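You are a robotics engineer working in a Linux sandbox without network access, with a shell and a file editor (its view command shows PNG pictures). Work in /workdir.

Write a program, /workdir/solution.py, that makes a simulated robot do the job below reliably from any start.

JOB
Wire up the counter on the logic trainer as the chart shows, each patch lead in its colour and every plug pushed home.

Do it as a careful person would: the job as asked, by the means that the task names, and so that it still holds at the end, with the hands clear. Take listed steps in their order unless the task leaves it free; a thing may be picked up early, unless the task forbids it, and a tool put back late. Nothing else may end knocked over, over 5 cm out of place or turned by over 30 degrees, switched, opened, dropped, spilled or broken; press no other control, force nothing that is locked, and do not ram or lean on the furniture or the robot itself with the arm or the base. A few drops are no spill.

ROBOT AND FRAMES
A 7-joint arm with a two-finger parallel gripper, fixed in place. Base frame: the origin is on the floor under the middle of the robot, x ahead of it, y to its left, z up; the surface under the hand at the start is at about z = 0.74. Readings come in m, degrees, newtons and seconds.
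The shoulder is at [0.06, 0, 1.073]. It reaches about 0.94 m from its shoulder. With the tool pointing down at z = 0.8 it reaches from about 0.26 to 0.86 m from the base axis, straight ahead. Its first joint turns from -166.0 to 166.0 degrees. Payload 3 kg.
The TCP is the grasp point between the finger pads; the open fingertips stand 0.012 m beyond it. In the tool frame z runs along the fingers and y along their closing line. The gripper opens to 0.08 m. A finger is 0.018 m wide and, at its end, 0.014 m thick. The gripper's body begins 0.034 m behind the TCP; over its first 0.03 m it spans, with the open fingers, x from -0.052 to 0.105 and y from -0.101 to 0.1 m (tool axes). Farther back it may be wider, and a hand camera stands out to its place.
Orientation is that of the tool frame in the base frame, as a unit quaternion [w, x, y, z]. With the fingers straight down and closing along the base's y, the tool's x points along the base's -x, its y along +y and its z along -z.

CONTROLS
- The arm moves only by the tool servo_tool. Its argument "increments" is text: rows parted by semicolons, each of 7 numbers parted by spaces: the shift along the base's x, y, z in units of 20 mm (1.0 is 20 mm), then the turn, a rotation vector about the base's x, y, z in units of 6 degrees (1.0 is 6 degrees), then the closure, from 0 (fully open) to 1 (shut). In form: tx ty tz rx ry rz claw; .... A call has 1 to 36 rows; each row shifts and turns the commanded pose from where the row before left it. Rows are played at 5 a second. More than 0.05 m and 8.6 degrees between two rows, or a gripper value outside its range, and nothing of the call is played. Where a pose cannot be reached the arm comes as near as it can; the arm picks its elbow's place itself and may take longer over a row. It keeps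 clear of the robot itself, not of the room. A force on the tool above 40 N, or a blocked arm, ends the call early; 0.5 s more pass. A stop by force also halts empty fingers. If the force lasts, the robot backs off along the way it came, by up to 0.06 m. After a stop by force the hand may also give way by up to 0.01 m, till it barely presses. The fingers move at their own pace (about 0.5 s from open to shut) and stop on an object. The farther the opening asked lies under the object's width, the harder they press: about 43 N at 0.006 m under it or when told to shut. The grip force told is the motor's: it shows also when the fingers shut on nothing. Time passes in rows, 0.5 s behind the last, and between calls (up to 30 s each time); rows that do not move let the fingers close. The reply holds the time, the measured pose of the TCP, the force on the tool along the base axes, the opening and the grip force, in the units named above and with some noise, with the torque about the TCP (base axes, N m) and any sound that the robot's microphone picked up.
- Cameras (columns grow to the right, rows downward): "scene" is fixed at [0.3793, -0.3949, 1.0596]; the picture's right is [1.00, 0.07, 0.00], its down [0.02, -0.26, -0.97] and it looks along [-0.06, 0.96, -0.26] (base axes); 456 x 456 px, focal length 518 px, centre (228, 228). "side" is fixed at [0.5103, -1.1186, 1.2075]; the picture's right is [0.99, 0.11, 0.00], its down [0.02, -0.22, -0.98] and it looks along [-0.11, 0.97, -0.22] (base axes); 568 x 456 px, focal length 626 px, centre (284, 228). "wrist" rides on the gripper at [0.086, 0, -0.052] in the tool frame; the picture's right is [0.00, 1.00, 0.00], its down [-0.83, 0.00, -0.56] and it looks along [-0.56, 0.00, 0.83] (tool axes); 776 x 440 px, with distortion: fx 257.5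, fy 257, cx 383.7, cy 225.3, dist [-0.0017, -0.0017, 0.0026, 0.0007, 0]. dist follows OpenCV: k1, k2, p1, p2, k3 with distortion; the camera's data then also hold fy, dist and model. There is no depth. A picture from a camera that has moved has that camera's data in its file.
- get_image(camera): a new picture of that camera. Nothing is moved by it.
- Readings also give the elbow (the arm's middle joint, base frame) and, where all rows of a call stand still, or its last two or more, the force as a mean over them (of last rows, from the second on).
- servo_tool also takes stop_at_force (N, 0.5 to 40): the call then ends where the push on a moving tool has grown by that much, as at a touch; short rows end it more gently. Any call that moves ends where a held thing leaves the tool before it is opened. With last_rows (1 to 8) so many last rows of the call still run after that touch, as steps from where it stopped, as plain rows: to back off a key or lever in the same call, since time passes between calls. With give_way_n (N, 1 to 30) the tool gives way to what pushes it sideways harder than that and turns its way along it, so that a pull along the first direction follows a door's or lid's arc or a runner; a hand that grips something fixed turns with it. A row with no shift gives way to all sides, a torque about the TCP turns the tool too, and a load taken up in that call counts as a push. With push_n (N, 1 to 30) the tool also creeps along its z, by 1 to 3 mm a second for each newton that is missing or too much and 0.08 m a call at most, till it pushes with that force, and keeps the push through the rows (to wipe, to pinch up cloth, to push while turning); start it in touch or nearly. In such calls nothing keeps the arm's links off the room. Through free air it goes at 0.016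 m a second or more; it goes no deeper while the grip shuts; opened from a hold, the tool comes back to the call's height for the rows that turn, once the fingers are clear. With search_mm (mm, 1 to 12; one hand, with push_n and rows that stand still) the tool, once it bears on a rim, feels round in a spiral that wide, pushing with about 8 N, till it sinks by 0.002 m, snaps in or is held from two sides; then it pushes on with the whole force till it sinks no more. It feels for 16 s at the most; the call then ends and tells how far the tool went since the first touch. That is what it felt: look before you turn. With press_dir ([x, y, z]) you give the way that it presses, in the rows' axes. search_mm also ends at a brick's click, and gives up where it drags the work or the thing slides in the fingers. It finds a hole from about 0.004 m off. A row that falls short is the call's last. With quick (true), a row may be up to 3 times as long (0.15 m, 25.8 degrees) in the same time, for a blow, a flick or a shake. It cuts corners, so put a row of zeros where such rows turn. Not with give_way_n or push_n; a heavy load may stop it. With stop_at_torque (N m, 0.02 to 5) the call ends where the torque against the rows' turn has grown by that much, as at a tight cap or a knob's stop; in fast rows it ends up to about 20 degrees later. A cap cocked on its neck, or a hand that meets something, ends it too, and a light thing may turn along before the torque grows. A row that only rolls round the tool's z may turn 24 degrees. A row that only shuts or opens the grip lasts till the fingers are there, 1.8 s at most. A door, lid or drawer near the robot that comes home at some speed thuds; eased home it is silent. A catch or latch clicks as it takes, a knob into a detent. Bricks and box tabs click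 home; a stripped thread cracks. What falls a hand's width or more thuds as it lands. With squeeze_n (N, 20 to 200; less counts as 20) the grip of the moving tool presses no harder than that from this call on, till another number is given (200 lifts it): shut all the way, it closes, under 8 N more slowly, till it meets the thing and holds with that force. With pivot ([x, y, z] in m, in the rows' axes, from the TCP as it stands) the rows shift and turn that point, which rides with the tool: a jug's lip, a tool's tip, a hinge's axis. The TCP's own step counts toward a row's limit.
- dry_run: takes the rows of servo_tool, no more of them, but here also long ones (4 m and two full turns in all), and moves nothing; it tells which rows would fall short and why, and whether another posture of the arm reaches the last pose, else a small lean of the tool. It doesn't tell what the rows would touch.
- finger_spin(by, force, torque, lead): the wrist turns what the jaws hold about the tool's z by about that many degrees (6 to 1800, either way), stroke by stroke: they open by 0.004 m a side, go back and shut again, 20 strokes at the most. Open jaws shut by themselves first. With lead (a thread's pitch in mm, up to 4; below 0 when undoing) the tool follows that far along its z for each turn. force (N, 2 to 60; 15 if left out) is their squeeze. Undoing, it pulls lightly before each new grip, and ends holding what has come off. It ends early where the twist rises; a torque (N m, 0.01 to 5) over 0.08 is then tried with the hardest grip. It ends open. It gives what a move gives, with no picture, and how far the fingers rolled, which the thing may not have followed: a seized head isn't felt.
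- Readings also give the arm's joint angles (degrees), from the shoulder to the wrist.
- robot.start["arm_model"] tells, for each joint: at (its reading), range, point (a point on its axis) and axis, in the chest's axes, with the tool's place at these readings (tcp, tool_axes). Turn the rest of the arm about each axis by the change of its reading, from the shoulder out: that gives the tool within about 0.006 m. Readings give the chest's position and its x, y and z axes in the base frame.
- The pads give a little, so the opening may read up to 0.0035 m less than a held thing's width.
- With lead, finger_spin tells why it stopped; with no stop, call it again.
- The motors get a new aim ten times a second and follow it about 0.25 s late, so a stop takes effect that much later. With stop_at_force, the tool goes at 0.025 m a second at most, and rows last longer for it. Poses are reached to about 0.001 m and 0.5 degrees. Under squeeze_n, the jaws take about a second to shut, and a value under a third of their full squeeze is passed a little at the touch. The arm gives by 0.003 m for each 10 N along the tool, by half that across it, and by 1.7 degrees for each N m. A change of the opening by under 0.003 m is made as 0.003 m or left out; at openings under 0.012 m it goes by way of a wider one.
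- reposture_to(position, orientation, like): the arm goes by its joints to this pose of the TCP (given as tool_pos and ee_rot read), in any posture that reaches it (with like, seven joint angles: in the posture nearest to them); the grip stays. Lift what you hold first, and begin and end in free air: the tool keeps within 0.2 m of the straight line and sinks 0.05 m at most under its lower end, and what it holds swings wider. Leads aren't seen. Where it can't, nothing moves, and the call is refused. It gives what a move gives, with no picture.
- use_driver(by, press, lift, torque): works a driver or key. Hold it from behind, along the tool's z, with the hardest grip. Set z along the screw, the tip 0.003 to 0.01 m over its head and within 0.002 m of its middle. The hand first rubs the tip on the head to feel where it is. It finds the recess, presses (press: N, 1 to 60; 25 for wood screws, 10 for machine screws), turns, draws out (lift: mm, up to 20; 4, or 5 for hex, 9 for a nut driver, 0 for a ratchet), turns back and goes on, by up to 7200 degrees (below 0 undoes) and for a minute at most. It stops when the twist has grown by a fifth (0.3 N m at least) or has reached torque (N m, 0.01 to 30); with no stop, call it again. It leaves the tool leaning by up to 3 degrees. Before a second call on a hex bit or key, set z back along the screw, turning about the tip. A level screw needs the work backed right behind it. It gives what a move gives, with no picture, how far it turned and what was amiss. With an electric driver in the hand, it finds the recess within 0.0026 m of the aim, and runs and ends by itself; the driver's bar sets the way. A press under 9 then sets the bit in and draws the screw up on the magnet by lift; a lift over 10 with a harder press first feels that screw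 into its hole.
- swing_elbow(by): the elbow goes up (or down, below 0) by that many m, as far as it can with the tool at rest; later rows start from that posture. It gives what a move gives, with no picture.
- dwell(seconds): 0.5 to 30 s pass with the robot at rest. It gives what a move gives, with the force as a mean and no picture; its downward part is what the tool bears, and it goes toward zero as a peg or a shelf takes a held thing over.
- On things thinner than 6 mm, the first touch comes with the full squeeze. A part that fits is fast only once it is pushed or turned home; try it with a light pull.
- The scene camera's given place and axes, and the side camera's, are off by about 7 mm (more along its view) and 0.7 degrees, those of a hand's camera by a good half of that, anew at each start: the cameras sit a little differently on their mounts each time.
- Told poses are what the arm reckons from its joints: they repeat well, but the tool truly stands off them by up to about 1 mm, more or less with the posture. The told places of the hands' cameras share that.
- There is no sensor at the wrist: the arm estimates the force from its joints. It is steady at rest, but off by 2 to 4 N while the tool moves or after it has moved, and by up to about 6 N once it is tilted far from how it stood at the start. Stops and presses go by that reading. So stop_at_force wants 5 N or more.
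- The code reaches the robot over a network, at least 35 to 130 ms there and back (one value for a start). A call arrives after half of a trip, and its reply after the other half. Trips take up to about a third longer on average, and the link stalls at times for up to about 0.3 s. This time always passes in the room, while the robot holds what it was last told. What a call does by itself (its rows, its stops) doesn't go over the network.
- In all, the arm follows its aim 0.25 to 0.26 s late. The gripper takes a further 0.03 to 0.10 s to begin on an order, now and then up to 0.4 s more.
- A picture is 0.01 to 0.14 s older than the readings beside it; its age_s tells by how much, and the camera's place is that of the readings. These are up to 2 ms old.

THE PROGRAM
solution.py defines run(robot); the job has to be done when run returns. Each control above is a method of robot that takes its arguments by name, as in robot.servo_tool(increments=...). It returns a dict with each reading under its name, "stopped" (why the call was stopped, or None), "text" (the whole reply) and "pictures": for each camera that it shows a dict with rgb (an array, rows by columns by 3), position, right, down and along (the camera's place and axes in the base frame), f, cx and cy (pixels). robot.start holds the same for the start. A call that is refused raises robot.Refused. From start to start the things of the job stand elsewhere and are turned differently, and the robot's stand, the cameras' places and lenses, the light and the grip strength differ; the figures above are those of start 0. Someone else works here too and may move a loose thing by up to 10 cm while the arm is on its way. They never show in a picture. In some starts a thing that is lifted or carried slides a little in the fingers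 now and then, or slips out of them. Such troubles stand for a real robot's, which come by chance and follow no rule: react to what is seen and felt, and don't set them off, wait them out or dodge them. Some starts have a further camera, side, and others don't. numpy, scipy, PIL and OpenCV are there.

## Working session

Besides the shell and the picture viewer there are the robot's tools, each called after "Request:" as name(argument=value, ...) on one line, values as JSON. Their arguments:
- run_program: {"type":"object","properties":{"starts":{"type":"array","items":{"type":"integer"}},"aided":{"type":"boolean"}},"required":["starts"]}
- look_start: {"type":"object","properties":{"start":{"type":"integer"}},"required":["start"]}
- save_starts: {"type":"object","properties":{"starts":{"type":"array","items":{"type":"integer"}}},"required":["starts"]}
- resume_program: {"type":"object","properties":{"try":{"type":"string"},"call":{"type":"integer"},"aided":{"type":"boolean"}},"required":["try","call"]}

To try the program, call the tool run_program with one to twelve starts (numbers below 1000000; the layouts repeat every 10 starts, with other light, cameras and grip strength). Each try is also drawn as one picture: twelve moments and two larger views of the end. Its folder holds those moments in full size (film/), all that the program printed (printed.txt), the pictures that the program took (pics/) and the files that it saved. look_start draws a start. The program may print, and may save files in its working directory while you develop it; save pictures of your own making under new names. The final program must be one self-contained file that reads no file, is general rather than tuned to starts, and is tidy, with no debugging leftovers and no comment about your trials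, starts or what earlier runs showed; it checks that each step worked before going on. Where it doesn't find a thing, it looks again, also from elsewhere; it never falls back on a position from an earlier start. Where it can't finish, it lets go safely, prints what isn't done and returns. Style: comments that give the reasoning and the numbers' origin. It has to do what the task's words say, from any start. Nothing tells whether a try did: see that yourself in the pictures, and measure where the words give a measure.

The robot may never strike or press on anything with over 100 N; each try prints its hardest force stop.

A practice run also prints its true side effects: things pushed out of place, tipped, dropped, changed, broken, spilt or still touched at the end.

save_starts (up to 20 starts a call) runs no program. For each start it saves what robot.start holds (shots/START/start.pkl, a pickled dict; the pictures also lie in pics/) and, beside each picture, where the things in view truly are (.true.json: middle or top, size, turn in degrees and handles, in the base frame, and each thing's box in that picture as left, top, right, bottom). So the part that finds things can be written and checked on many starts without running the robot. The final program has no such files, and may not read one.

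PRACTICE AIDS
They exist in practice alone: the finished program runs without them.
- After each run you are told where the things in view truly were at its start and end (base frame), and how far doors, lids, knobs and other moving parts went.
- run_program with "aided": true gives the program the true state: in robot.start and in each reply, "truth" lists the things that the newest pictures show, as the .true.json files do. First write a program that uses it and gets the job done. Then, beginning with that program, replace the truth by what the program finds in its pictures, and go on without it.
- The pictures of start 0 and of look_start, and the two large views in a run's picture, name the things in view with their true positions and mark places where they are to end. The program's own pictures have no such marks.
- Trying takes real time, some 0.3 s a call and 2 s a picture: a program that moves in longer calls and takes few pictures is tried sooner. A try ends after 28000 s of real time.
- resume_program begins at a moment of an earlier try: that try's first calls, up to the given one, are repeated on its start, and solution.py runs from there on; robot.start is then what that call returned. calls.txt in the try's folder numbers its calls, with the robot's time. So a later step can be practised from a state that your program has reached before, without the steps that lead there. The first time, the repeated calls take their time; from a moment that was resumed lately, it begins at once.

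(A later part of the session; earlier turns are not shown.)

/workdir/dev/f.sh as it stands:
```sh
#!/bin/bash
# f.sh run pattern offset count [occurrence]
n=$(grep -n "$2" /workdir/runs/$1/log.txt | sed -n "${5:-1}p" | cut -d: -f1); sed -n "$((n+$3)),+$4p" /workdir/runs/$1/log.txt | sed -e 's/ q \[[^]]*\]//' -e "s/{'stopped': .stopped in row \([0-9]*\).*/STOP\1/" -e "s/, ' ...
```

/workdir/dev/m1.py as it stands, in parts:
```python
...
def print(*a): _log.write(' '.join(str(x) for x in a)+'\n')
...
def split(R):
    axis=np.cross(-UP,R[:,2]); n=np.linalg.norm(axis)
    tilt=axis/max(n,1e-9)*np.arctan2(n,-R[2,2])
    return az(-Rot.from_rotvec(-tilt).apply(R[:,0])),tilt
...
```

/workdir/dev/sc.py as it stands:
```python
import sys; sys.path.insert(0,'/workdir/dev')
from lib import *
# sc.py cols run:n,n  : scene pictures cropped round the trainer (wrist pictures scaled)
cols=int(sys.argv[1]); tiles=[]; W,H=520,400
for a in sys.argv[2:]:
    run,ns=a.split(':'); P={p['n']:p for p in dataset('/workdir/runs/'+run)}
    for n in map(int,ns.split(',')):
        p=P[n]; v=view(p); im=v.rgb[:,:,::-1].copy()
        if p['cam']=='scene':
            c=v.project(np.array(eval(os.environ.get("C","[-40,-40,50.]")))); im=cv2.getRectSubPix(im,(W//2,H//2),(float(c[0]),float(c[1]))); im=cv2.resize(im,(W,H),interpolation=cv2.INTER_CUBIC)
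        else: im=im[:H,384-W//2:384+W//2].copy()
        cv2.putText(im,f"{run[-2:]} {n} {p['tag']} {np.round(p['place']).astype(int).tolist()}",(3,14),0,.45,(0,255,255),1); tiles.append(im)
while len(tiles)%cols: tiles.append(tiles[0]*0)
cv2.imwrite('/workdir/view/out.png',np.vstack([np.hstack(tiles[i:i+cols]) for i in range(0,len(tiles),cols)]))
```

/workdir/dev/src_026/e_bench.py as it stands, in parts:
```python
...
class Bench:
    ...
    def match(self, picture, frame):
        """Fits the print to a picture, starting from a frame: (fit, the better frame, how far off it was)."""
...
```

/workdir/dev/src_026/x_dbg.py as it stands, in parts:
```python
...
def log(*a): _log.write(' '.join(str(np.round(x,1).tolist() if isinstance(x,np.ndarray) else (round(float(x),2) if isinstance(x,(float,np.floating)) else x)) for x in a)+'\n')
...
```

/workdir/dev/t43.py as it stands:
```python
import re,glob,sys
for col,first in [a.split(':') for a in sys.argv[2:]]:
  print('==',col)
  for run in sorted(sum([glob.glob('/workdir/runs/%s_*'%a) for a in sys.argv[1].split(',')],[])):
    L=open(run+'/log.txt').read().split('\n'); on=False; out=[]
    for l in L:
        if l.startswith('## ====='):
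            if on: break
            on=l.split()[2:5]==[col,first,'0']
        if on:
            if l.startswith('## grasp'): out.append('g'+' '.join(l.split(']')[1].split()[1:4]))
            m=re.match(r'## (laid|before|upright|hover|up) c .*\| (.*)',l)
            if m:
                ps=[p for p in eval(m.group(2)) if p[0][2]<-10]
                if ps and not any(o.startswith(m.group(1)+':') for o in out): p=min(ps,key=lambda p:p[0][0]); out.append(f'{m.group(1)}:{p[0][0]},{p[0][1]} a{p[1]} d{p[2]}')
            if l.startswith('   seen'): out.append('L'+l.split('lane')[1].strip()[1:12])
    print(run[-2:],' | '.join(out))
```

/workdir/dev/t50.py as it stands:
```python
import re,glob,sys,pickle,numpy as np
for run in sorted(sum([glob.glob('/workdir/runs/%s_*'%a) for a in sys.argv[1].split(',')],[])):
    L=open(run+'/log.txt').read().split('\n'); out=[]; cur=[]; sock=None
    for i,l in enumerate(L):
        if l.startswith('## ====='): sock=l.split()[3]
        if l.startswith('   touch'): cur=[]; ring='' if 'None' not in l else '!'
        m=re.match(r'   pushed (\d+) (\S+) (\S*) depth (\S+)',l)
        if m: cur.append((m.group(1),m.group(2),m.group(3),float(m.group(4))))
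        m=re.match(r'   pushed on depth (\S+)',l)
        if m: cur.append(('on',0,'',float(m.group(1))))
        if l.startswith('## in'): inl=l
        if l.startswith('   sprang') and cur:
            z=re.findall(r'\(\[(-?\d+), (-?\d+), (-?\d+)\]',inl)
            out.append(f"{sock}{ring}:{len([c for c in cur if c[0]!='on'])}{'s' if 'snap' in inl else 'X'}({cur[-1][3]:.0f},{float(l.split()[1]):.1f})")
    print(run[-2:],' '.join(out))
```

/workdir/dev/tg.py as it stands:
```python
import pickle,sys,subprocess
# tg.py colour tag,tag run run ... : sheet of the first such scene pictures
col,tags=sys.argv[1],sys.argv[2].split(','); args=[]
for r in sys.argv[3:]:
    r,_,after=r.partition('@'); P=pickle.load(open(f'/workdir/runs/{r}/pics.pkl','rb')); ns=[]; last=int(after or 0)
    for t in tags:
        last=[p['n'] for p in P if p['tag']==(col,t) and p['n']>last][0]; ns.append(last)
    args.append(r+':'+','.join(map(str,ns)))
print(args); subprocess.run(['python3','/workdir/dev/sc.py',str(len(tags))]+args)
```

```bash
cd /workdir; for r in runs/026_*; do echo $r; grep -E '^## (=====|TROUBLE|trainer|lost|hooked|caught|pinch|unplug|pulled|EMPTY|END|relay)' $r/log.txt | sed -e 's/## ===== //' -e 's/## //' | cut -c1-70 | tr '\n' ';'; echo; done; python3 dev/t50.py 026; python3 dev/t43.py 026 green:4 blue:8 red:Q1 yellow:Q2 white:CLK black:CLEAR
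```

```text
runs/026_start76
green 4 0;green Q4 1;pulled [0.6, -0.4, 16.5] [-0.0, -0.6, 0.0] ;TROUBLE green Q4 again;TROUBLE green Q4 the plug did not meet the wall;green Q4 2;blue 8 0;blue Q8 1;black aside 0;red Q1 0;red 1 1;yellow Q2 0;yellow 2 1;white CLK 0;white SLOW 1;black CLEAR 0;black OUT 1;pulled [0.2, -0.9, 17.8] [0.1, 0.0, -0.5] ;TROUBLE black OUT again;TROUBLE black OUT the plug did not meet the wall;black OUT 2;END 12;
runs/026_start77
green 4 0;green Q4 1;blue 8 0;relay;blue Q8 1;TROUBLE blue the fingers missed the barrel;black aside 0;red Q1 0;red 1 1;yellow Q2 0;yellow 2 1;white CLK 0;white SLOW 1;black CLEAR 0;black OUT 1;END 12;
runs/026_start80
green 4 0;green Q4 1;blue 8 0;blue Q8 1;black aside 0;red Q1 0;red 1 1;yellow Q2 0;yellow 2 1;white CLK 0;white SLOW 1;black CLEAR 0;black OUT 1;END 12;
runs/026_start83
green 4 0;relay;green Q4 1;TROUBLE green no loose plug is found;TROUBLE green no loose plug is found;unplug pull 4 30 [61.8, -53.7, 27.7];pulled [-0.2, -0.5, 17.8] [-1.7, -0.9, 2.1] pop;green 4 2;green Q4 3;blue 8 0;blue Q8 1;pulled [10.4, -15.1, 16.2] [-0.8, 0.1, 1.7] ;TROUBLE blue Q8 again;trainer slid [1.1, -2.0, 0.0] 0.65 0.8;pulled [0.1, 0.2, 18.4] [-1.3, 0.4, 1.5] ;TROUBLE blue Q8 it does not go home;blue Q8 2;black aside 0;red Q1 0;TROUBLE red Q1 the plug did not meet the wall;red Q1 1;red 1 2;yellow Q2 0;yellow 2 1;TROUBLE yellow the fingers missed the barrel;white CLK 0;white SLOW 1;black CLEAR 0;hooked [-53.0, -21.1, 50.4] [-2.4, 0.3, 2.9];hooked not seen;unplug press_again CLEAR -30 [-56.8, -18.4, 28.7];black OUT 1;pulled [0.0, -0.5, 18.4] [-1.2, 0.8, 2.4] ;TROUBLE black OUT again;END 12;
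76 4:2s(15,0.6) Q4:3X(27,0.5) Q4:3s(14,0.4) 8:2s(14,0.5) Q8:2s(14,0.2) Q1!:1s(14,0.3) 1:2s(14,0.1) Q2:2s(14,0.5) 2:2s(14,0.5) CLK:2s(14,0.3) SLOW:2s(15,0.1) CLEAR:2s(14,0.5) OUT!:2X(32,-0.1) OUT!:2s(15,0.0)
77 4:2s(15,-0.5) Q4:2s(15,0.1) 8:2s(14,-0.3) Q8:1s(16,0.2) Q1:2s(14,-0.2) 1:2s(16,-0.1) Q2!:1s(15,-0.2) 2:1s(14,-0.1) CLK:2s(14,-0.2) SLOW:3s(19,-0.1) CLEAR:2s(14,-0.3) OUT:2s(14,-0.0)
80 4:2s(15,0.0) Q4:2s(14,0.1) 8:2s(14,-0.2) Q8:2s(14,-0.1) Q1!:2s(14,-0.1) 1:2s(14,-0.0) Q2!:2s(14,-0.1) 2:2s(14,0.1) CLK:2s(14,0.1) SLOW:2s(14,-0.3) CLEAR:2s(14,0.1) OUT:2s(14,-0.1)
83 4:2s(14,-0.0) 4!:3s(24,0.3) Q4:2s(15,-0.3) 8:2s(14,-0.1) Q8!:5X(20,0.2) Q8!:1X(3,1.4) Q8!:5s(21,0.0) Q1:2s(14,-0.2) 1:2s(14,-0.2) Q2:2s(14,-0.1) 2:2s(14,-0.2) CLK:3s(14,0.1) SLOW:3s(18,0.3) CLEAR:2s(15,-0.4) OUT!:1X(3,2.2) OUT!:2s(14,-0.2)
== green
76 g19.0 0.0 24 | laid:-168,-144 a-174 d18 | L100.0, -85. | before:-150,-169 a-171 d17 | upright:-118,-166 a177 d18 | hover:-91,-155 a-152 d18 | up:-88,-155 a-132 d18
77 g24.0 0.0 24 | laid:-168,-143 a-176 d18 | L100.0, -85. | before:-148,-169 a-177 d17 | upright:-110,-185 a-179 d18 | hover:-83,-166 a-144 d18 | up:-82,-166 a-124 d18
80 g23.0 0.0 24 | laid:-170,-148 a-174 d18 | L100.0, -85. | before:-148,-173 a-177 d17 | upright:-110,-183 a-180 d18 | hover:-88,-175 a-144 d18 | up:-84,-173 a-124 d18
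83 g30.0 0.0 24 | laid:-168,-145 a-177 d18 | L100.0, -85. | before:-151,-175 a-167 d18 | upright:38,-251 a-129 d83 | hover:6,-255 a-172 d65 | up:14,-258 a-138 d55
== blue
76 g161.0 0.0 24 | laid:-165,-142 a-178 d18 | L100.0, -85. | before:-151,-166 a-179 d17 | upright:-101,-200 a-171 d18 | hover:-87,-184 a-119 d18
77 g-143.0 0.0 25 | L100.0, -85.
80 g167.0 0.0 24 | L100.0, -85.
83 g162.0 0.0 24 | L100.0, -85.
== red
76 g-111.0 0.0 24 | laid:-324,-122 a-123 d18 | L-140.0, 13. | before:-321,-116 a-104 d17 | upright:-316,-88 a-124 d18 | hover:-209,-19 a-146 d18 | up:-196,-12 a-136 d18
77 g-112.0 0.0 24 | laid:-335,-115 a-131 d18 | L-140.0, 13. | before:-334,-108 a-107 d17 | upright:-328,-83 a-129 d18 | hover:-203,6 a-151 d18 | up:-200,7 a-144 d18
80 g-110.0 0.0 24 | laid:-336,-116 a-130 d18 | L-140.0, 13. | before:-334,-110 a-108 d17 | upright:-330,-84 a-129 d18 | hover:-220,-23 a-148 d18 | up:-209,-18 a-139 d18
83 g-116.0 0.0 24 | laid:-279,-106 a-12 d17 | L-140.0, 13. | before:-281,-116 a-141 d18 | upright:-277,-130 a-76 d17
== yellow
76 g-93.0 0.0 24 | laid:-317,-124 a-122 d18 | L-140.0, 13. | before:-316,-119 a-105 d17 | upright:-309,-93 a-123 d18 | hover:-172,-33 a-136 d18 | up:-174,-34 a-127 d18
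77 g-102.0 0.0 24 | laid:-332,-116 a-130 d18 | L-140.0, 13. | before:-330,-111 a-109 d17 | upright:-323,-87 a-128 d18 | hover:-205,-49 a-152 d18 | up:-205,-50 a-140 d18
80 g-89.0 0.0 24 | laid:-335,-116 a-130 d18 | L-140.0, 13. | before:-332,-109 a-108 d17 | upright:-324,-83 a-128 d18 | hover:-207,-38 a-150 d18 | up:-207,-40 a-141 d18
83 g-111.0 0.0 24 | laid:-332,-117 a-133 d18 | L-140.0, 13. | before:-337,-114 a-135 d18 | upright:-318,-118 a-95 d18 | hover:-182,-60 a-34 d19 | up:-182,-60 a-23 d18
== white
76 g-103.0 0.0 15 | laid:-312,-120 a-121 d18 | L-140.0, 13. | before:-310,-112 a-103 d17 | upright:-306,-87 a-122 d18 | hover:-219,-59 a-135 d18 | up:-219,-61 a-124 d18
77 g-120.0 0.0 24 | laid:-330,-115 a-130 d18 | L-140.0, 13. | before:-321,-156 a-104 d17 | upright:-282,-131 a-113 d18 | hover:-222,-65 a-133 d18 | up:-221,-64 a-122 d18
80 g-76.0 0.0 24 | laid:-332,-117 a-131 d18 | L-140.0, 13. | before:-330,-111 a-107 d17 | upright:-322,-88 a-127 d18 | hover:-217,-33 a-134 d18 | up:-217,-34 a-123 d18
83 g-124.0 0.0 24 | laid:-321,-111 a-131 d18 | L-140.0, 13. | before:-314,-163 a-102 d17 | upright:-280,-140 a-113 d18 | hover:-223,-75 a-132 d18 | up:-221,-74 a-121 d18
== black
76 g-168.0 0.0 24 | laid:-327,-111 a-126 d18 | L-140.0, 13. | before:-364,-113 a-31 d17 | upright:-355,-73 a-156 d18 | hover:-266,-28 a-171 d18 | up:-267,-26 a175 d18
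77 g-168.0 0.0 24 | laid:-341,-110 a-130 d18 | L-140.0, 13. | before:-344,-109 a-155 d17 | upright:-336,-98 a-132 d18 | hover:-255,-56 a-152 d18 | up:-258,-54 a-178 d18
80 g178.0 0.0 24 | laid:-293,-92 a-101 d38 | L-140.0, 13. | before:-292,-93 a-36 d18 | upright:-295,-90 a-107 d18 | hover:-230,-35 a-175 d18 | up:-232,-36 a-173 d18
83 g-161.0 0.0 24 | laid:-291,-103 a-107 d31 | L-140.0, 13. | before:-287,-107 a-18 d18 | upright:-292,-98 a-29 d18 | hover:-268,-77 a-134 d18 | up:-225,-67 a-177 d8
```

```bash
cd /workdir; dev/f.sh 026_start83 '## relay' -12 32; echo; dev/f.sh 026_start77 '## relay' -3 60 | grep -E '^##|plugs'; C='[-20,-160,20.]' python3 dev/tg.py green laid,hang,laid,up 026_start83; cp view/out.png view/a.png;  C='[-20,-160,20.]' python3 dev/tg.py blue laid,hang,laid,up 026_start77; python3 -c "
import cv2,numpy as np
cv2.imwrite('/workdir/view/out.png',cv2.resize(np.vstack([cv2.imread('/workdir/view/a.png'),cv2.imread('/workdir/view/out.png')]),None,fx=.8,fy=.8))"
```

```text
  57 [98.5, -84.3, 14.7] 90 0 F [-0.6, -1.8, 1.4] w 10.7 {'stop_at_force': 10} STOP26
  58 [98.4, -103.6, 75.6] 90 0 F [-0.6, -0.1, 1.2] w 10.7  
   flat True [-6.5, 0.4, 23.0] side 90
## upright c [-4.4, -0.1, 21.3] tilt 0 | [([63, -252, -122], -117, 84), ([98, -109, 55], 0, 90)]
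   swing 25.0
  60 [123.9, -104.0, 90.3] 90 0 F [-1.1, -0.1, -0.4] w 10.7  
  62 [78.0, -123.8, 90.2] 90 0 F [-0.1, 0.2, 1.3] w 10.7  
## swing 25.0 [25.0, 25.0, 23.2]
## upright c [-4.0, 0.3, 20.7] tilt 0 | [([75, -248, -118], -112, 83), ([79, -129, 70], 0, 90)]
## relay
  64 [78.4, -124.1, 114.7] 90 0 F [-1.5, 1.1, 0.6] w 10.7  
  65 [-80.1, -120.1, 385.1] 90 0 F [-0.8, 0.1, 1.1] w 10.7  
## hang c [-5.3, 0.3, 21.5] tilt 0 | [([-85, -166, 143], -148, 83), ([-80, -125, 364], 0, 90)]
  67 [15.0, -119.9, 105.0] 90 1 F [-2.3, 0.4, 2.0] w 10.7  
## laid c [-5.4, 0.0, 21.4] tilt 0 | [([-124, -237, -83], -163, 63), ([15, -125, 84], 99, 89)]
  69 [66.5, -51.6, 61.6] 30 0 F [-1.0, -0.7, 1.2] w 10.7  
## hover c [-4.0, -0.4, 21.3] tilt 0 | [([6, -255, -82], -172, 65), ([63, -54, 41], 0, 90)]
  71 [72.7, -46.6, 64.7] 30 0 F [-0.5, -1.7, 1.1] w 10.7  
  72 [72.5, -46.9, 45.6] 30 0 F [-0.3, 1.8, 0.9] w 10.7 {'stop_at_force': 7} STOP15
  73 [72.5, -47.1, 53.2] 30 0 F [-1.6, 0.7, 0.2] w 10.7  
   touch [-4.5, 0.1, 21.1] side 30 ring [0.2, -0.0, 0.0]
  75 [65.8, -51.0, 56.9] 30 0 F [-0.4, 1.3, 1.3] w 10.7  
  76 [65.8, -51.7, 39.9] 30 0 F [-0.4, -0.5, -0.5] w 10.7 {'stop_at_force': 7} STOP13
   felt (0, 0) depth 5.7 hand [1.2, -0.5, 5.7]
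  77 [65.5, -51.5, 36.6] 30 0 F [0.9, -1.9, 12.6] w 10.7 {'push_n': 12, 'give_way_n': 2} 
   pushed 12 0  depth 9.0 F [-0.2, 2.0, -12.6]
  78 [65.9, -51.4, 31.6] 30 1 F [-0.7, -3.7, 24.1] w 10.7 {'push_n': 24, 'give_way_n': 3} {'heard': 'snap'}
   pushed 24 0 snap depth 14.0 F [-2.5, 2.5, -24.1]

## upright not seen
## relay
## hang not seen
## laid not seen
## hover not seen
## in snap not seen
## up not seen
## ===== blue Q8 1
   plugs blue [(0.91, [-80, -107, -25], 111, 17)]
   plugs blue [(0.8, [-79, -104, -18], 117, 39), (0.49, [-77, -111, -19], -77, 21)]
## grasp [-76.1, -110.2, -4.7] 2.35 117.0 0.0 24 -10 crowd 0
## table not seen
## TROUBLE blue the fingers missed the barrel
   plugs blue [(0.99, [-78, -121, -28], 129, 2), (0.35, [27, -65, 16], -118, 29), (0.31, [-47, -151, -19], -40, -30)]
   plugs blue [(0.96, [-77, -122, -28], 130, 4)]
## grasp [-71.5, -129.6, -20.5] 1.88 130.0 0.0 24 -10 crowd 0
## table not seen
['026_start83:42,66,68,85']
['026_start77:135,147,149,166']
```

```bash
cd /workdir; dev/f.sh 026_start76 'green Q4 again' -36 50; echo; dev/f.sh 026_start76 'black OUT again' -32 40
```

```text
  100 [-14.8, -24.7, 43.2] -120 8 F [-1.0, 0.4, 0.5] w 10.9 {'stop_at_force': 7} STOP14
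  101 [-15.2, -25.4, 51.4] -120 9 F [0.6, -0.9, -0.9] w 10.9  
   touch [3.5, 0.1, 18.7] side -120 ring [0.3, 0.1, 0.0]
  103 [-11.7, -18.6, 53.8] -120 9 F [-0.3, -0.1, 0.2] w 10.9  
  104 [-11.6, -17.5, 42.8] -120 9 F [0.9, 0.5, 0.0] w 10.9 {'stop_at_force': 7} STOP11
   felt (0, 0) depth 0.4 hand [-0.5, 0.0, 0.4]
  105 [-13.1, -21.2, 48.4] -120 9 F [0.7, 0.6, -0.7] w 10.9  
  106 [-12.7, -20.6, 42.7] -120 9 F [0.3, 0.8, 0.3] w 10.9 {'stop_at_force': 7} STOP7
   felt (2.5, 0) depth 0.3 hand [2.7, -0.6, 0.5]
  107 [-11.3, -16.2, 48.2] -120 8 F [0.5, -1.5, -0.1] w 10.9  
  108 [-11.3, -16.1, 42.3] -120 8 F [1.1, 0.0, 0.3] w 10.9 {'stop_at_force': 7} STOP7
   felt (-2.5, 0) depth 0.5 hand [-1.9, 0.5, 0.9]
  109 [-14.3, -22.3, 48.1] -120 9 F [0.9, 0.2, 1.9] w 10.9  
  110 [-13.6, -21.7, 41.8] -120 9 F [-0.1, -0.2, 1.6] w 10.9 {'stop_at_force': 7} STOP8
   felt (5, 0) depth 0.8 hand [4.1, -0.4, 1.4]
  111 [-9.3, -14.5, 48.5] -120 9 F [0.5, -0.7, 0.9] w 10.9  
  112 [-9.6, -14.3, 41.1] -120 9 F [0.4, -0.5, 1.4] w 10.9 {'stop_at_force': 7} STOP8
   felt (-5, 0) depth 1.3 hand [-4.3, -0.2, 2.1]
  113 [-8.2, -11.3, 39.5] -120 8 F [2.7, 1.4, 11.1] w 10.9 {'push_n': 12, 'give_way_n': 2} 
   pushed 12 0  depth 2.9 F [-0.9, -1.7, -11.4]
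  114 [-9.2, -13.5, 39.5] -120 8 F [0.4, 0.6, 3.6] w 10.9  
  115 [-13.9, -17.3, 46.6] -120 8 F [1.7, 1.1, 0.2] w 10.9  
  116 [-14.1, -17.1, 38.8] -120 8 F [1.2, 0.2, 0.7] w 10.9 {'stop_at_force': 7} STOP9
   felt (0, 2.5) depth 3.4 hand [0.4, 2.4, 4.4]
  117 [-10.9, -12.2, 33.8] -120 9 F [3.4, 2.7, 8.9] w 10.9 {'push_n': 12, 'give_way_n': 2} 
   pushed 12 0  depth 8.4 F [-2.6, -1.7, -9.4]
  118 [-9.6, -9.6, 14.8] -120 9 F [2.4, 2.5, 18.7] w 10.9 {'push_n': 24, 'give_way_n': 3} 
   pushed 24 0  depth 27.4 F [-0.5, -1.1, -19.0]
## in  c [7.1, -0.5, 8.3] tilt 76 | [([-13, -17, 8], -121, 5), ([62, -56, 12], 19, 89)]
  120 [-11.4, -12.3, 15.0] -120 9 F [-0.1, 1.8, 6.9] w 10.9  
  121 [-11.3, -14.2, 15.3] -120 9 F [-0.7, 0.9, 2.1] w 10.9  
   sprang 0.46 [-0.7, 0.9, 2.1]
  122 [-10.7, -14.6, 31.8] -120 9 F [-0.0, -0.6, 0.0] w 10.9 {'give_way_n': 3} 
## pulled [0.6, -0.4, 16.5] [-0.0, -0.6, 0.0] 
  123 [-10.6, -14.8, 115.4] -120 9 F [-0.8, -0.2, -0.4] w 10.9  
## TROUBLE green Q4 again
  124 [48.9, -48.1, 212.4] 90 0 F [0.3, -0.4, 1.2] w 10.9  
  125 [99.8, -114.2, 69.1] 90 0 F [-0.9, -1.5, 0.5] w 10.9  
  126 [100.0, -95.8, 16.9] 90 0 F [1.7, -2.2, 4.1] w 10.9  
  127 [99.9, -79.0, 16.7] 90 0 F [-0.2, -2.8, 2.7] w 10.9 {'stop_at_force': 8} 
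  128 [100.8, -99.4, 76.0] 90 0 F [0.4, -0.5, -0.3] w 10.9  
   flat False [-7.0, -1.8, 22.1] side 90
## upright c [7.0, 0.9, 7.8] tilt 79 | [([101, -91, 68], 88, 11), ([62, -56, 12], 0, 90)]
## TROUBLE green Q4 the plug did not meet the wall
  130 [99.9, -98.7, 205.6] -136 0 F [1.4, -0.8, -1.8] w 10.9  
  131 [-71.6, -126.3, 115.5] -152 0 F [0.2, 0.4, 0.5] w 10.9  
  132 [-119.0, -152.9, 115.6] -152 0 F [-0.4, 0.7, 0.9] w 10.9 {'stop_at_force': 5} 
  133 [-119.1, -151.5, 33.9] -152 30 F [-0.8, 0.1, 0.5] w 10.9  
  134 [-119.9, -152.8, -10.4] -152 30 F [0.5, 1.8, 1.1] w 10.9 {'stop_at_force': 6} 

  623 [-116.1, -68.0, 50.4] -110 0 F [0.3, -0.8, 1.0] w 10.4 {'stop_at_force': 7} STOP15
  624 [-116.7, -68.2, 58.7] -110 0 F [-0.0, 0.4, -1.6] w 10.4  
   touch [-6.6, 0.1, 25.9] side -110 ring None
  626 [-114.3, -61.6, 61.6] -110 0 F [-0.2, -0.9, -0.7] w 10.4  
  627 [-114.6, -61.3, 49.9] -110 0 F [-0.4, -0.5, 1.0] w 10.4 {'stop_at_force': 7} STOP12
   felt (0, 0) depth 0.5 hand [0.2, 0.5, 0.5]
  628 [-114.4, -63.5, 56.0] -110 0 F [-0.0, -0.4, -0.1] w 10.4  
  629 [-114.5, -63.2, 49.6] -110 0 F [0.6, 0.4, 0.7] w 10.4 {'stop_at_force': 7} STOP8
   felt (2.5, 0) depth 0.6 hand [1.9, -0.3, 0.8]
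  630 [-113.3, -59.8, 55.0] -110 0 F [0.4, -0.6, -0.2] w 10.4  
  631 [-113.5, -59.3, 49.3] -110 0 F [-0.0, 0.4, 0.7] w 10.4 {'stop_at_force': 7} STOP8
   felt (-2.5, 0) depth 0.7 hand [-2.0, 0.1, 1.1]
  632 [-115.4, -66.0, 55.8] -110 0 F [0.4, -0.2, 0.4] w 10.4  
  633 [-115.7, -65.8, 48.8] -110 0 F [0.3, 0.9, 0.7] w 10.4 {'stop_at_force': 7} STOP8
   felt (5, 0) depth 1.0 hand [4.8, -0.1, 1.6]
  634 [-112.3, -56.8, 55.5] -110 0 F [0.5, 0.4, -0.4] w 10.4  
  635 [-112.0, -56.3, 48.5] -110 0 F [0.7, -0.2, 0.0] w 10.6 {'stop_at_force': 7} STOP9
   felt (-5, 0) depth 1.1 hand [-5.4, -0.3, 1.9]
  636 [-116.1, -61.2, 54.6] -110 0 F [1.0, 0.7, -0.7] w 10.6  
  637 [-116.1, -60.2, 47.4] -110 0 F [0.6, 0.6, 0.0] w 10.6 {'stop_at_force': 7} STOP9
   felt (0, 2.5) depth 2.0 hand [-0.3, 2.2, 3.0]
  638 [-115.2, -56.4, 44.4] -110 1 F [3.1, 4.5, 11.2] w 10.6 {'push_n': 12, 'give_way_n': 2} 
   pushed 12 0  depth 5.0 F [-5.5, -1.4, -11.1]
  639 [-113.5, -55.1, 17.7] -110 1 F [4.3, 0.6, 16.7] w 10.4 {'push_n': 24, 'give_way_n': 3} 
   pushed 24 0  depth 31.7 F [-2.2, -4.0, -16.7]
## in  c [4.7, -0.8, 10.9] tilt 90 | [([-58, -19, 12], 0, 90), ([-114, -60, 7], -110, 0)]
  641 [-114.0, -56.7, 17.6] -110 1 F [2.2, 1.1, 4.5] w 10.4  
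  642 [-114.6, -57.4, 17.5] -110 1 F [1.0, 1.6, -0.1] w 10.4  
   sprang -0.1 [1.0, 1.6, -0.1]
  643 [-114.4, -58.3, 35.3] -110 0 F [0.1, 0.0, -0.5] w 10.4 {'give_way_n': 3} 
## pulled [0.2, -0.9, 17.8] [0.1, 0.0, -0.5] 
  644 [-114.2, -58.1, 115.2] -110 0 F [0.3, -1.0, 0.4] w 10.4  
## TROUBLE black OUT again
  645 [-67.9, -25.7, 213.7] 90 0 F [0.0, 1.6, -0.5] w 10.4  
  646 [-86.8, -114.8, 70.1] 90 0 F [0.1, 0.7, 1.3] w 10.4  
  647 [-86.6, -96.4, 17.1] 90 0 F [-0.4, -0.5, 1.9] w 10.4  
  648 [-85.4, -78.6, 17.5] 90 0 F [0.7, -1.7, 1.1] w 10.4 {'stop_at_force': 8} 
  649 [-85.3, -98.6, 76.0] 90 0 F [-0.3, 0.5, -1.2] w 10.4  
   flat False [-7.0, 1.3, 20.4] side 90
## upright c [4.8, 0.9, 10.1] tilt 92 | [([-57, -19, 12], 0, 90), ([-84, -92, 66], 87, -2)]
```

View /workdir/view/out.png

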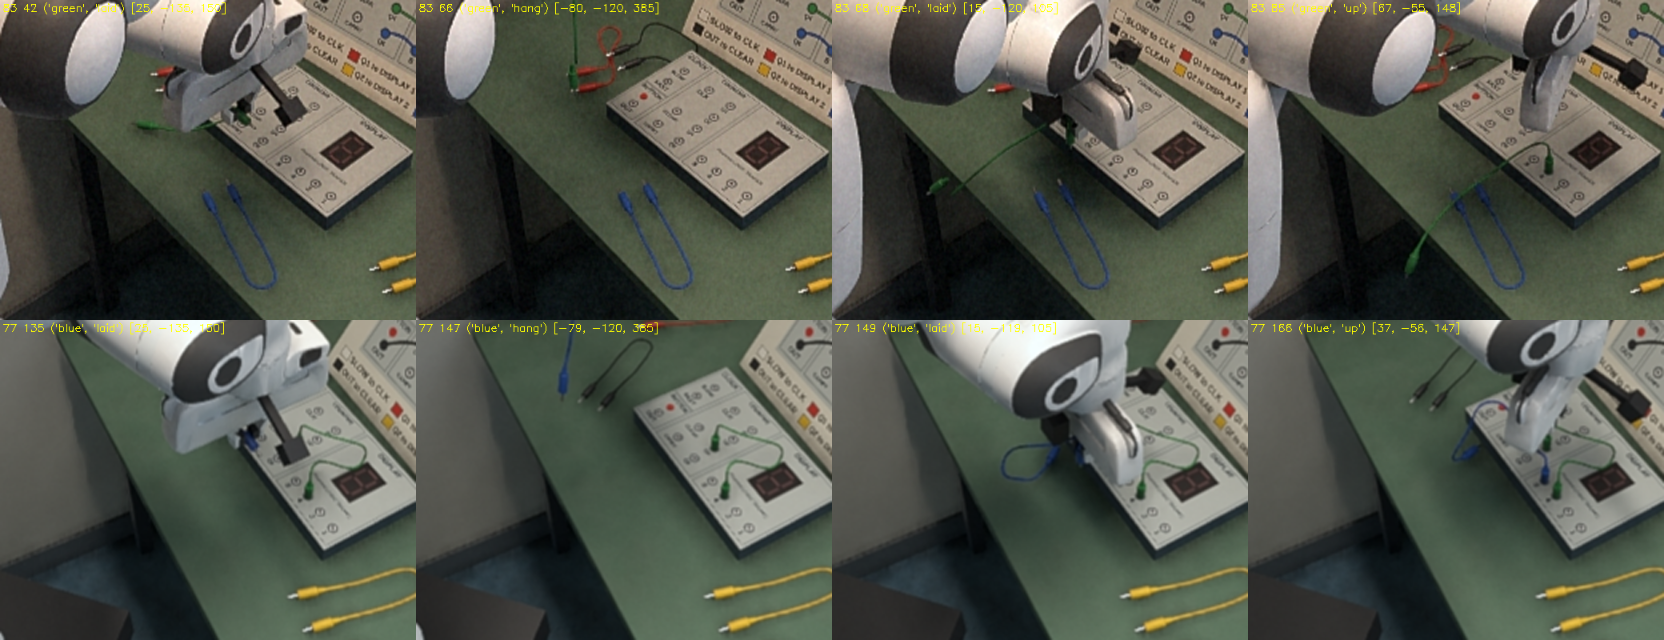

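```bash
cd /workdir; dev/f.sh 026_start76 'green Q4 again' -58 22; echo; dev/f.sh 026_start76 'black OUT again' -54 22; cat > dev/t54.py <<'E'
import re,glob,sys,numpy as np
rows=[]
for run in sorted(sum([glob.glob('/workdir/runs/%s_*'%a) for a in sys.argv[1].split(',')],[])):
    L=open(run+'/log.txt').read().split('\n'); pos=[]; pend=[]
    for l in L:
        m=re.match(r'\s+(\d+) serv \S+ (\[[^]]*\])',l)
        if m: pos.append(np.array(eval(m.group(2)))); n=m.group(1)
        if l.startswith('   touch'): k=0
        if l.startswith('   felt'): k+=1; fd=float(l.split('depth')[1].split()[0])
        if l.startswith('   pushed 12'): pend.append([run[-11:],n,k,fd,round(float(np.linalg.norm((pos[-1]-pos[-2])[:2])),1),float(l.split('depth')[1].split()[0])])
        if l.startswith('## in') and pend:
            for p in pend[:-1]: rows.append(p+['early'])
            rows.append(pend[-1]+['snap' if 'snap' in l else 'NO']); pend=[]
good=[r for r in rows if r[-1]=='snap']
print(len(good),np.percentile([r[4] for r in good],[50,90,97,100]),np.percentile([r[5] for r in good],[0,3,10,50]), np.bincount([r[2] for r in good]))
for r in rows:
    if r[-1]!='snap' or r[4]>2.5 or r[5]<6 or r[2]>2: print(r)
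E
python3 dev/t54.py 020,021,024,025,026
```

```text
## before c [8.1, 0.5, 9.2] tilt 72 | [([101, -124, 61], 84, 18), ([62, -56, 12], 0, 90)]
  85 [99.5, -121.9, 7.8] 91 11 F [0.2, -0.2, 0.8] w 10.9  
  86 [99.9, -86.8, 29.6] 90 0 F [0.9, -3.2, 1.3] w 11.2  
  87 [99.8, -86.7, 29.7] 90 0 F [0.6, -1.3, 1.1] w 10.9 {'squeeze_n': 200} 
  88 [100.4, -96.3, 15.4] 90 0 F [-0.2, -2.0, 0.9] w 10.9  
  89 [100.5, -89.7, 15.1] 90 0 F [-0.1, -1.4, 0.9] w 10.9 {'stop_at_force': 8} STOP22
  90 [100.7, -109.4, 75.8] 90 0 F [-0.3, 0.3, -0.7] w 10.9  
   flat True [-1.3, 0.7, 17.9] side 90
## upright c [-1.8, 1.2, 16.5] tilt 1 | [([102, -110, 59], 78, 89), ([62, -56, 12], 0, 90)]
   swing -4.2
  92 [125.8, -108.6, 90.7] 90 0 F [-0.6, 0.0, 0.2] w 10.9  
  94 [80.2, -128.5, 90.5] 90 0 F [-0.6, -0.3, 0.8] w 10.9  
## swing -8.46 [-4.2, -8.5, -15.7]
## upright c [-2.4, 1.1, 16.6] tilt 1 | [([82, -130, 74], 78, 89), ([62, -56, 12], 0, 90)]
  96 [70.5, -92.5, 209.9] -120 8 F [0.4, -0.7, -0.8] w 10.9  
  97 [-11.8, -20.1, 56.8] -120 8 F [-1.0, 0.3, 0.4] w 10.9  
## hover c [-0.2, -0.4, 17.1] tilt 8 | [([-12, -22, 40], -131, 74), ([62, -56, 12], 0, 90)]
  99 [-14.6, -25.2, 60.2] -120 8 F [-0.8, 1.8, -0.1] w 10.9  
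  100 [-14.8, -24.7, 43.2] -120 8 F [-1.0, 0.4, 0.5] w 10.9 {'stop_at_force': 7} STOP14

  607 [-260.3, -29.1, 70.0] 134 0 F [-0.8, -0.0, 1.4] w 10.6  
  608 [-259.8, -28.7, 115.4] 134 0 F [-0.4, -0.7, -0.4] w 10.6  
  609 [-86.7, -134.0, 114.5] 90 0 F [0.4, 0.6, -0.4] w 10.6  
  610 [-86.6, -133.0, 70.6] 90 0 F [-0.6, 0.4, -0.3] w 10.6  
   seen 0.69 prior 77.21 beta 95.21 c [11.4, 0.0, 9.0] lane [-86.0, -85.0, 0.0]
## before c [6.5, 0.4, 12.8] tilt 90 | [([-57, -20, 12], -16, 89), ([-87, -125, 58], 90, 0)]
  612 [-85.5, -120.8, 7.1] 90 23 F [0.6, 3.3, 2.0] w 10.6  
  613 [-86.0, -88.8, 32.9] 90 0 F [-0.8, -0.9, -0.3] w 10.9  
  614 [-86.0, -88.8, 32.9] 90 0 F [-0.8, -0.9, -0.2] w 10.4 {'squeeze_n': 200} 
  615 [-85.8, -96.6, 15.9] 90 0 F [-0.1, -0.9, 1.0] w 10.4  
  616 [-86.0, -83.7, 16.5] 90 0 F [0.5, -2.4, -0.7] w 10.4 {'stop_at_force': 8} STOP30
  617 [-85.1, -103.8, 75.6] 90 0 F [0.8, -0.3, -1.4] w 10.4  
   flat True [-7.0, 0.1, 26.2] side 90
## upright c [-6.7, 1.2, 24.7] tilt 4 | [([-57, -19, 12], 0, 90), ([-84, -109, 51], 146, 86)]
   swing 1.17
  619 [-62.5, -33.5, 213.0] -110 0 F [0.8, -0.5, -1.3] w 10.4  
  620 [-115.2, -62.2, 64.6] -110 0 F [-0.3, -1.4, 0.6] w 10.4  
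## hover c [-6.5, -0.9, 24.6] tilt 3 | [([-57, -20, 12], 0, 90), ([-112, -57, 40], -53, 87)]
  622 [-116.3, -68.1, 67.1] -110 0 F [-0.3, 0.1, 0.8] w 10.4  
  623 [-116.1, -68.0, 50.4] -110 0 F [0.3, -0.8, 1.0] w 10.4 {'stop_at_force': 7} STOP15
373 [0.3 0.8 1.  1.6] [4.2   6.816 8.1   9.   ] [  0 354   4  12   0   0   2   1]
['020_start46', '66', 3, 4.2, 0.4, 6.1, 'snap']
['020_start46', '200', 3, 3.4, 0.1, 5.9, 'snap']
['020_start54', '193', 3, 3.9, 0.6, 5.2, 'snap']
['021_start55', '495', 3, 6.9, 0.2, 6.9, 'snap']
['021_start56', '397', 4, 1.8, 0.9, 2.9, 'NO']
['021_start57', '64', 3, 3.5, 0.5, 6.6, 'snap']
['021_start58', '187', 1, 3.3, 0.4, 7.2, 'NO']
['021_start60', '102', 1, 1.3, 0.8, 1.5, 'early']
['021_start60', '312', 6, 7.5, 0.1, 8.4, 'snap']
['021_start62', '395', 3, 1.4, 1.6, 2.3, 'early']
['021_start62', '399', 4, 3.3, 1.2, 11.9, 'NO']
['021_start62', '879', 3, 3.4, 0.1, 6.9, 'snap']
['024_start63', '135', 3, 4.6, 0.6, 6.6, 'snap']
['024_start66', '444', 6, 4.9, 0.5, 8.5, 'snap']
['024_start69', '192', 3, 3.1, 0.1, 4.4, 'snap']
['024_start72', '552', 2, 2.7, 0.4, 4.2, 'snap']
['025_start74', '288', 3, 4.6, 0.6, 7.4, 'snap']
['026_start76', '113', 5, 1.3, 3.3, 2.9, 'early']
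['026_start76', '117', 6, 3.4, 5.9, 8.4, 'NO']
['026_start76', '638', 6, 2.0, 3.9, 5.0, 'NO']
['026_start76', '697', 3, 7.1, 0.1, 7.2, 'snap']
['026_start77', '505', 3, 4.6, 0.4, 7.1, 'snap']
['026_start83', '215', 7, 3.5, 0.2, 6.0, 'snap']
['026_start83', '347', 1, 3.8, 0.8, 8.3, 'NO']
['026_start83', '383', 1, 2.1, 0.1, 3.0, 'NO']
['026_start83', '441', 1, 2.8, 0.2, 2.9, 'early']
['026_start83', '445', 2, 2.7, 0.4, 2.8, 'early']
['026_start83', '449', 3, 6.5, 0.2, 10.8, 'snap']
['026_start83', '744', 1, 3.5, 0.1, 4.8, 'snap']
['026_start83', '911', 4, 2.1, 0.1, 2.7, 'NO']
```

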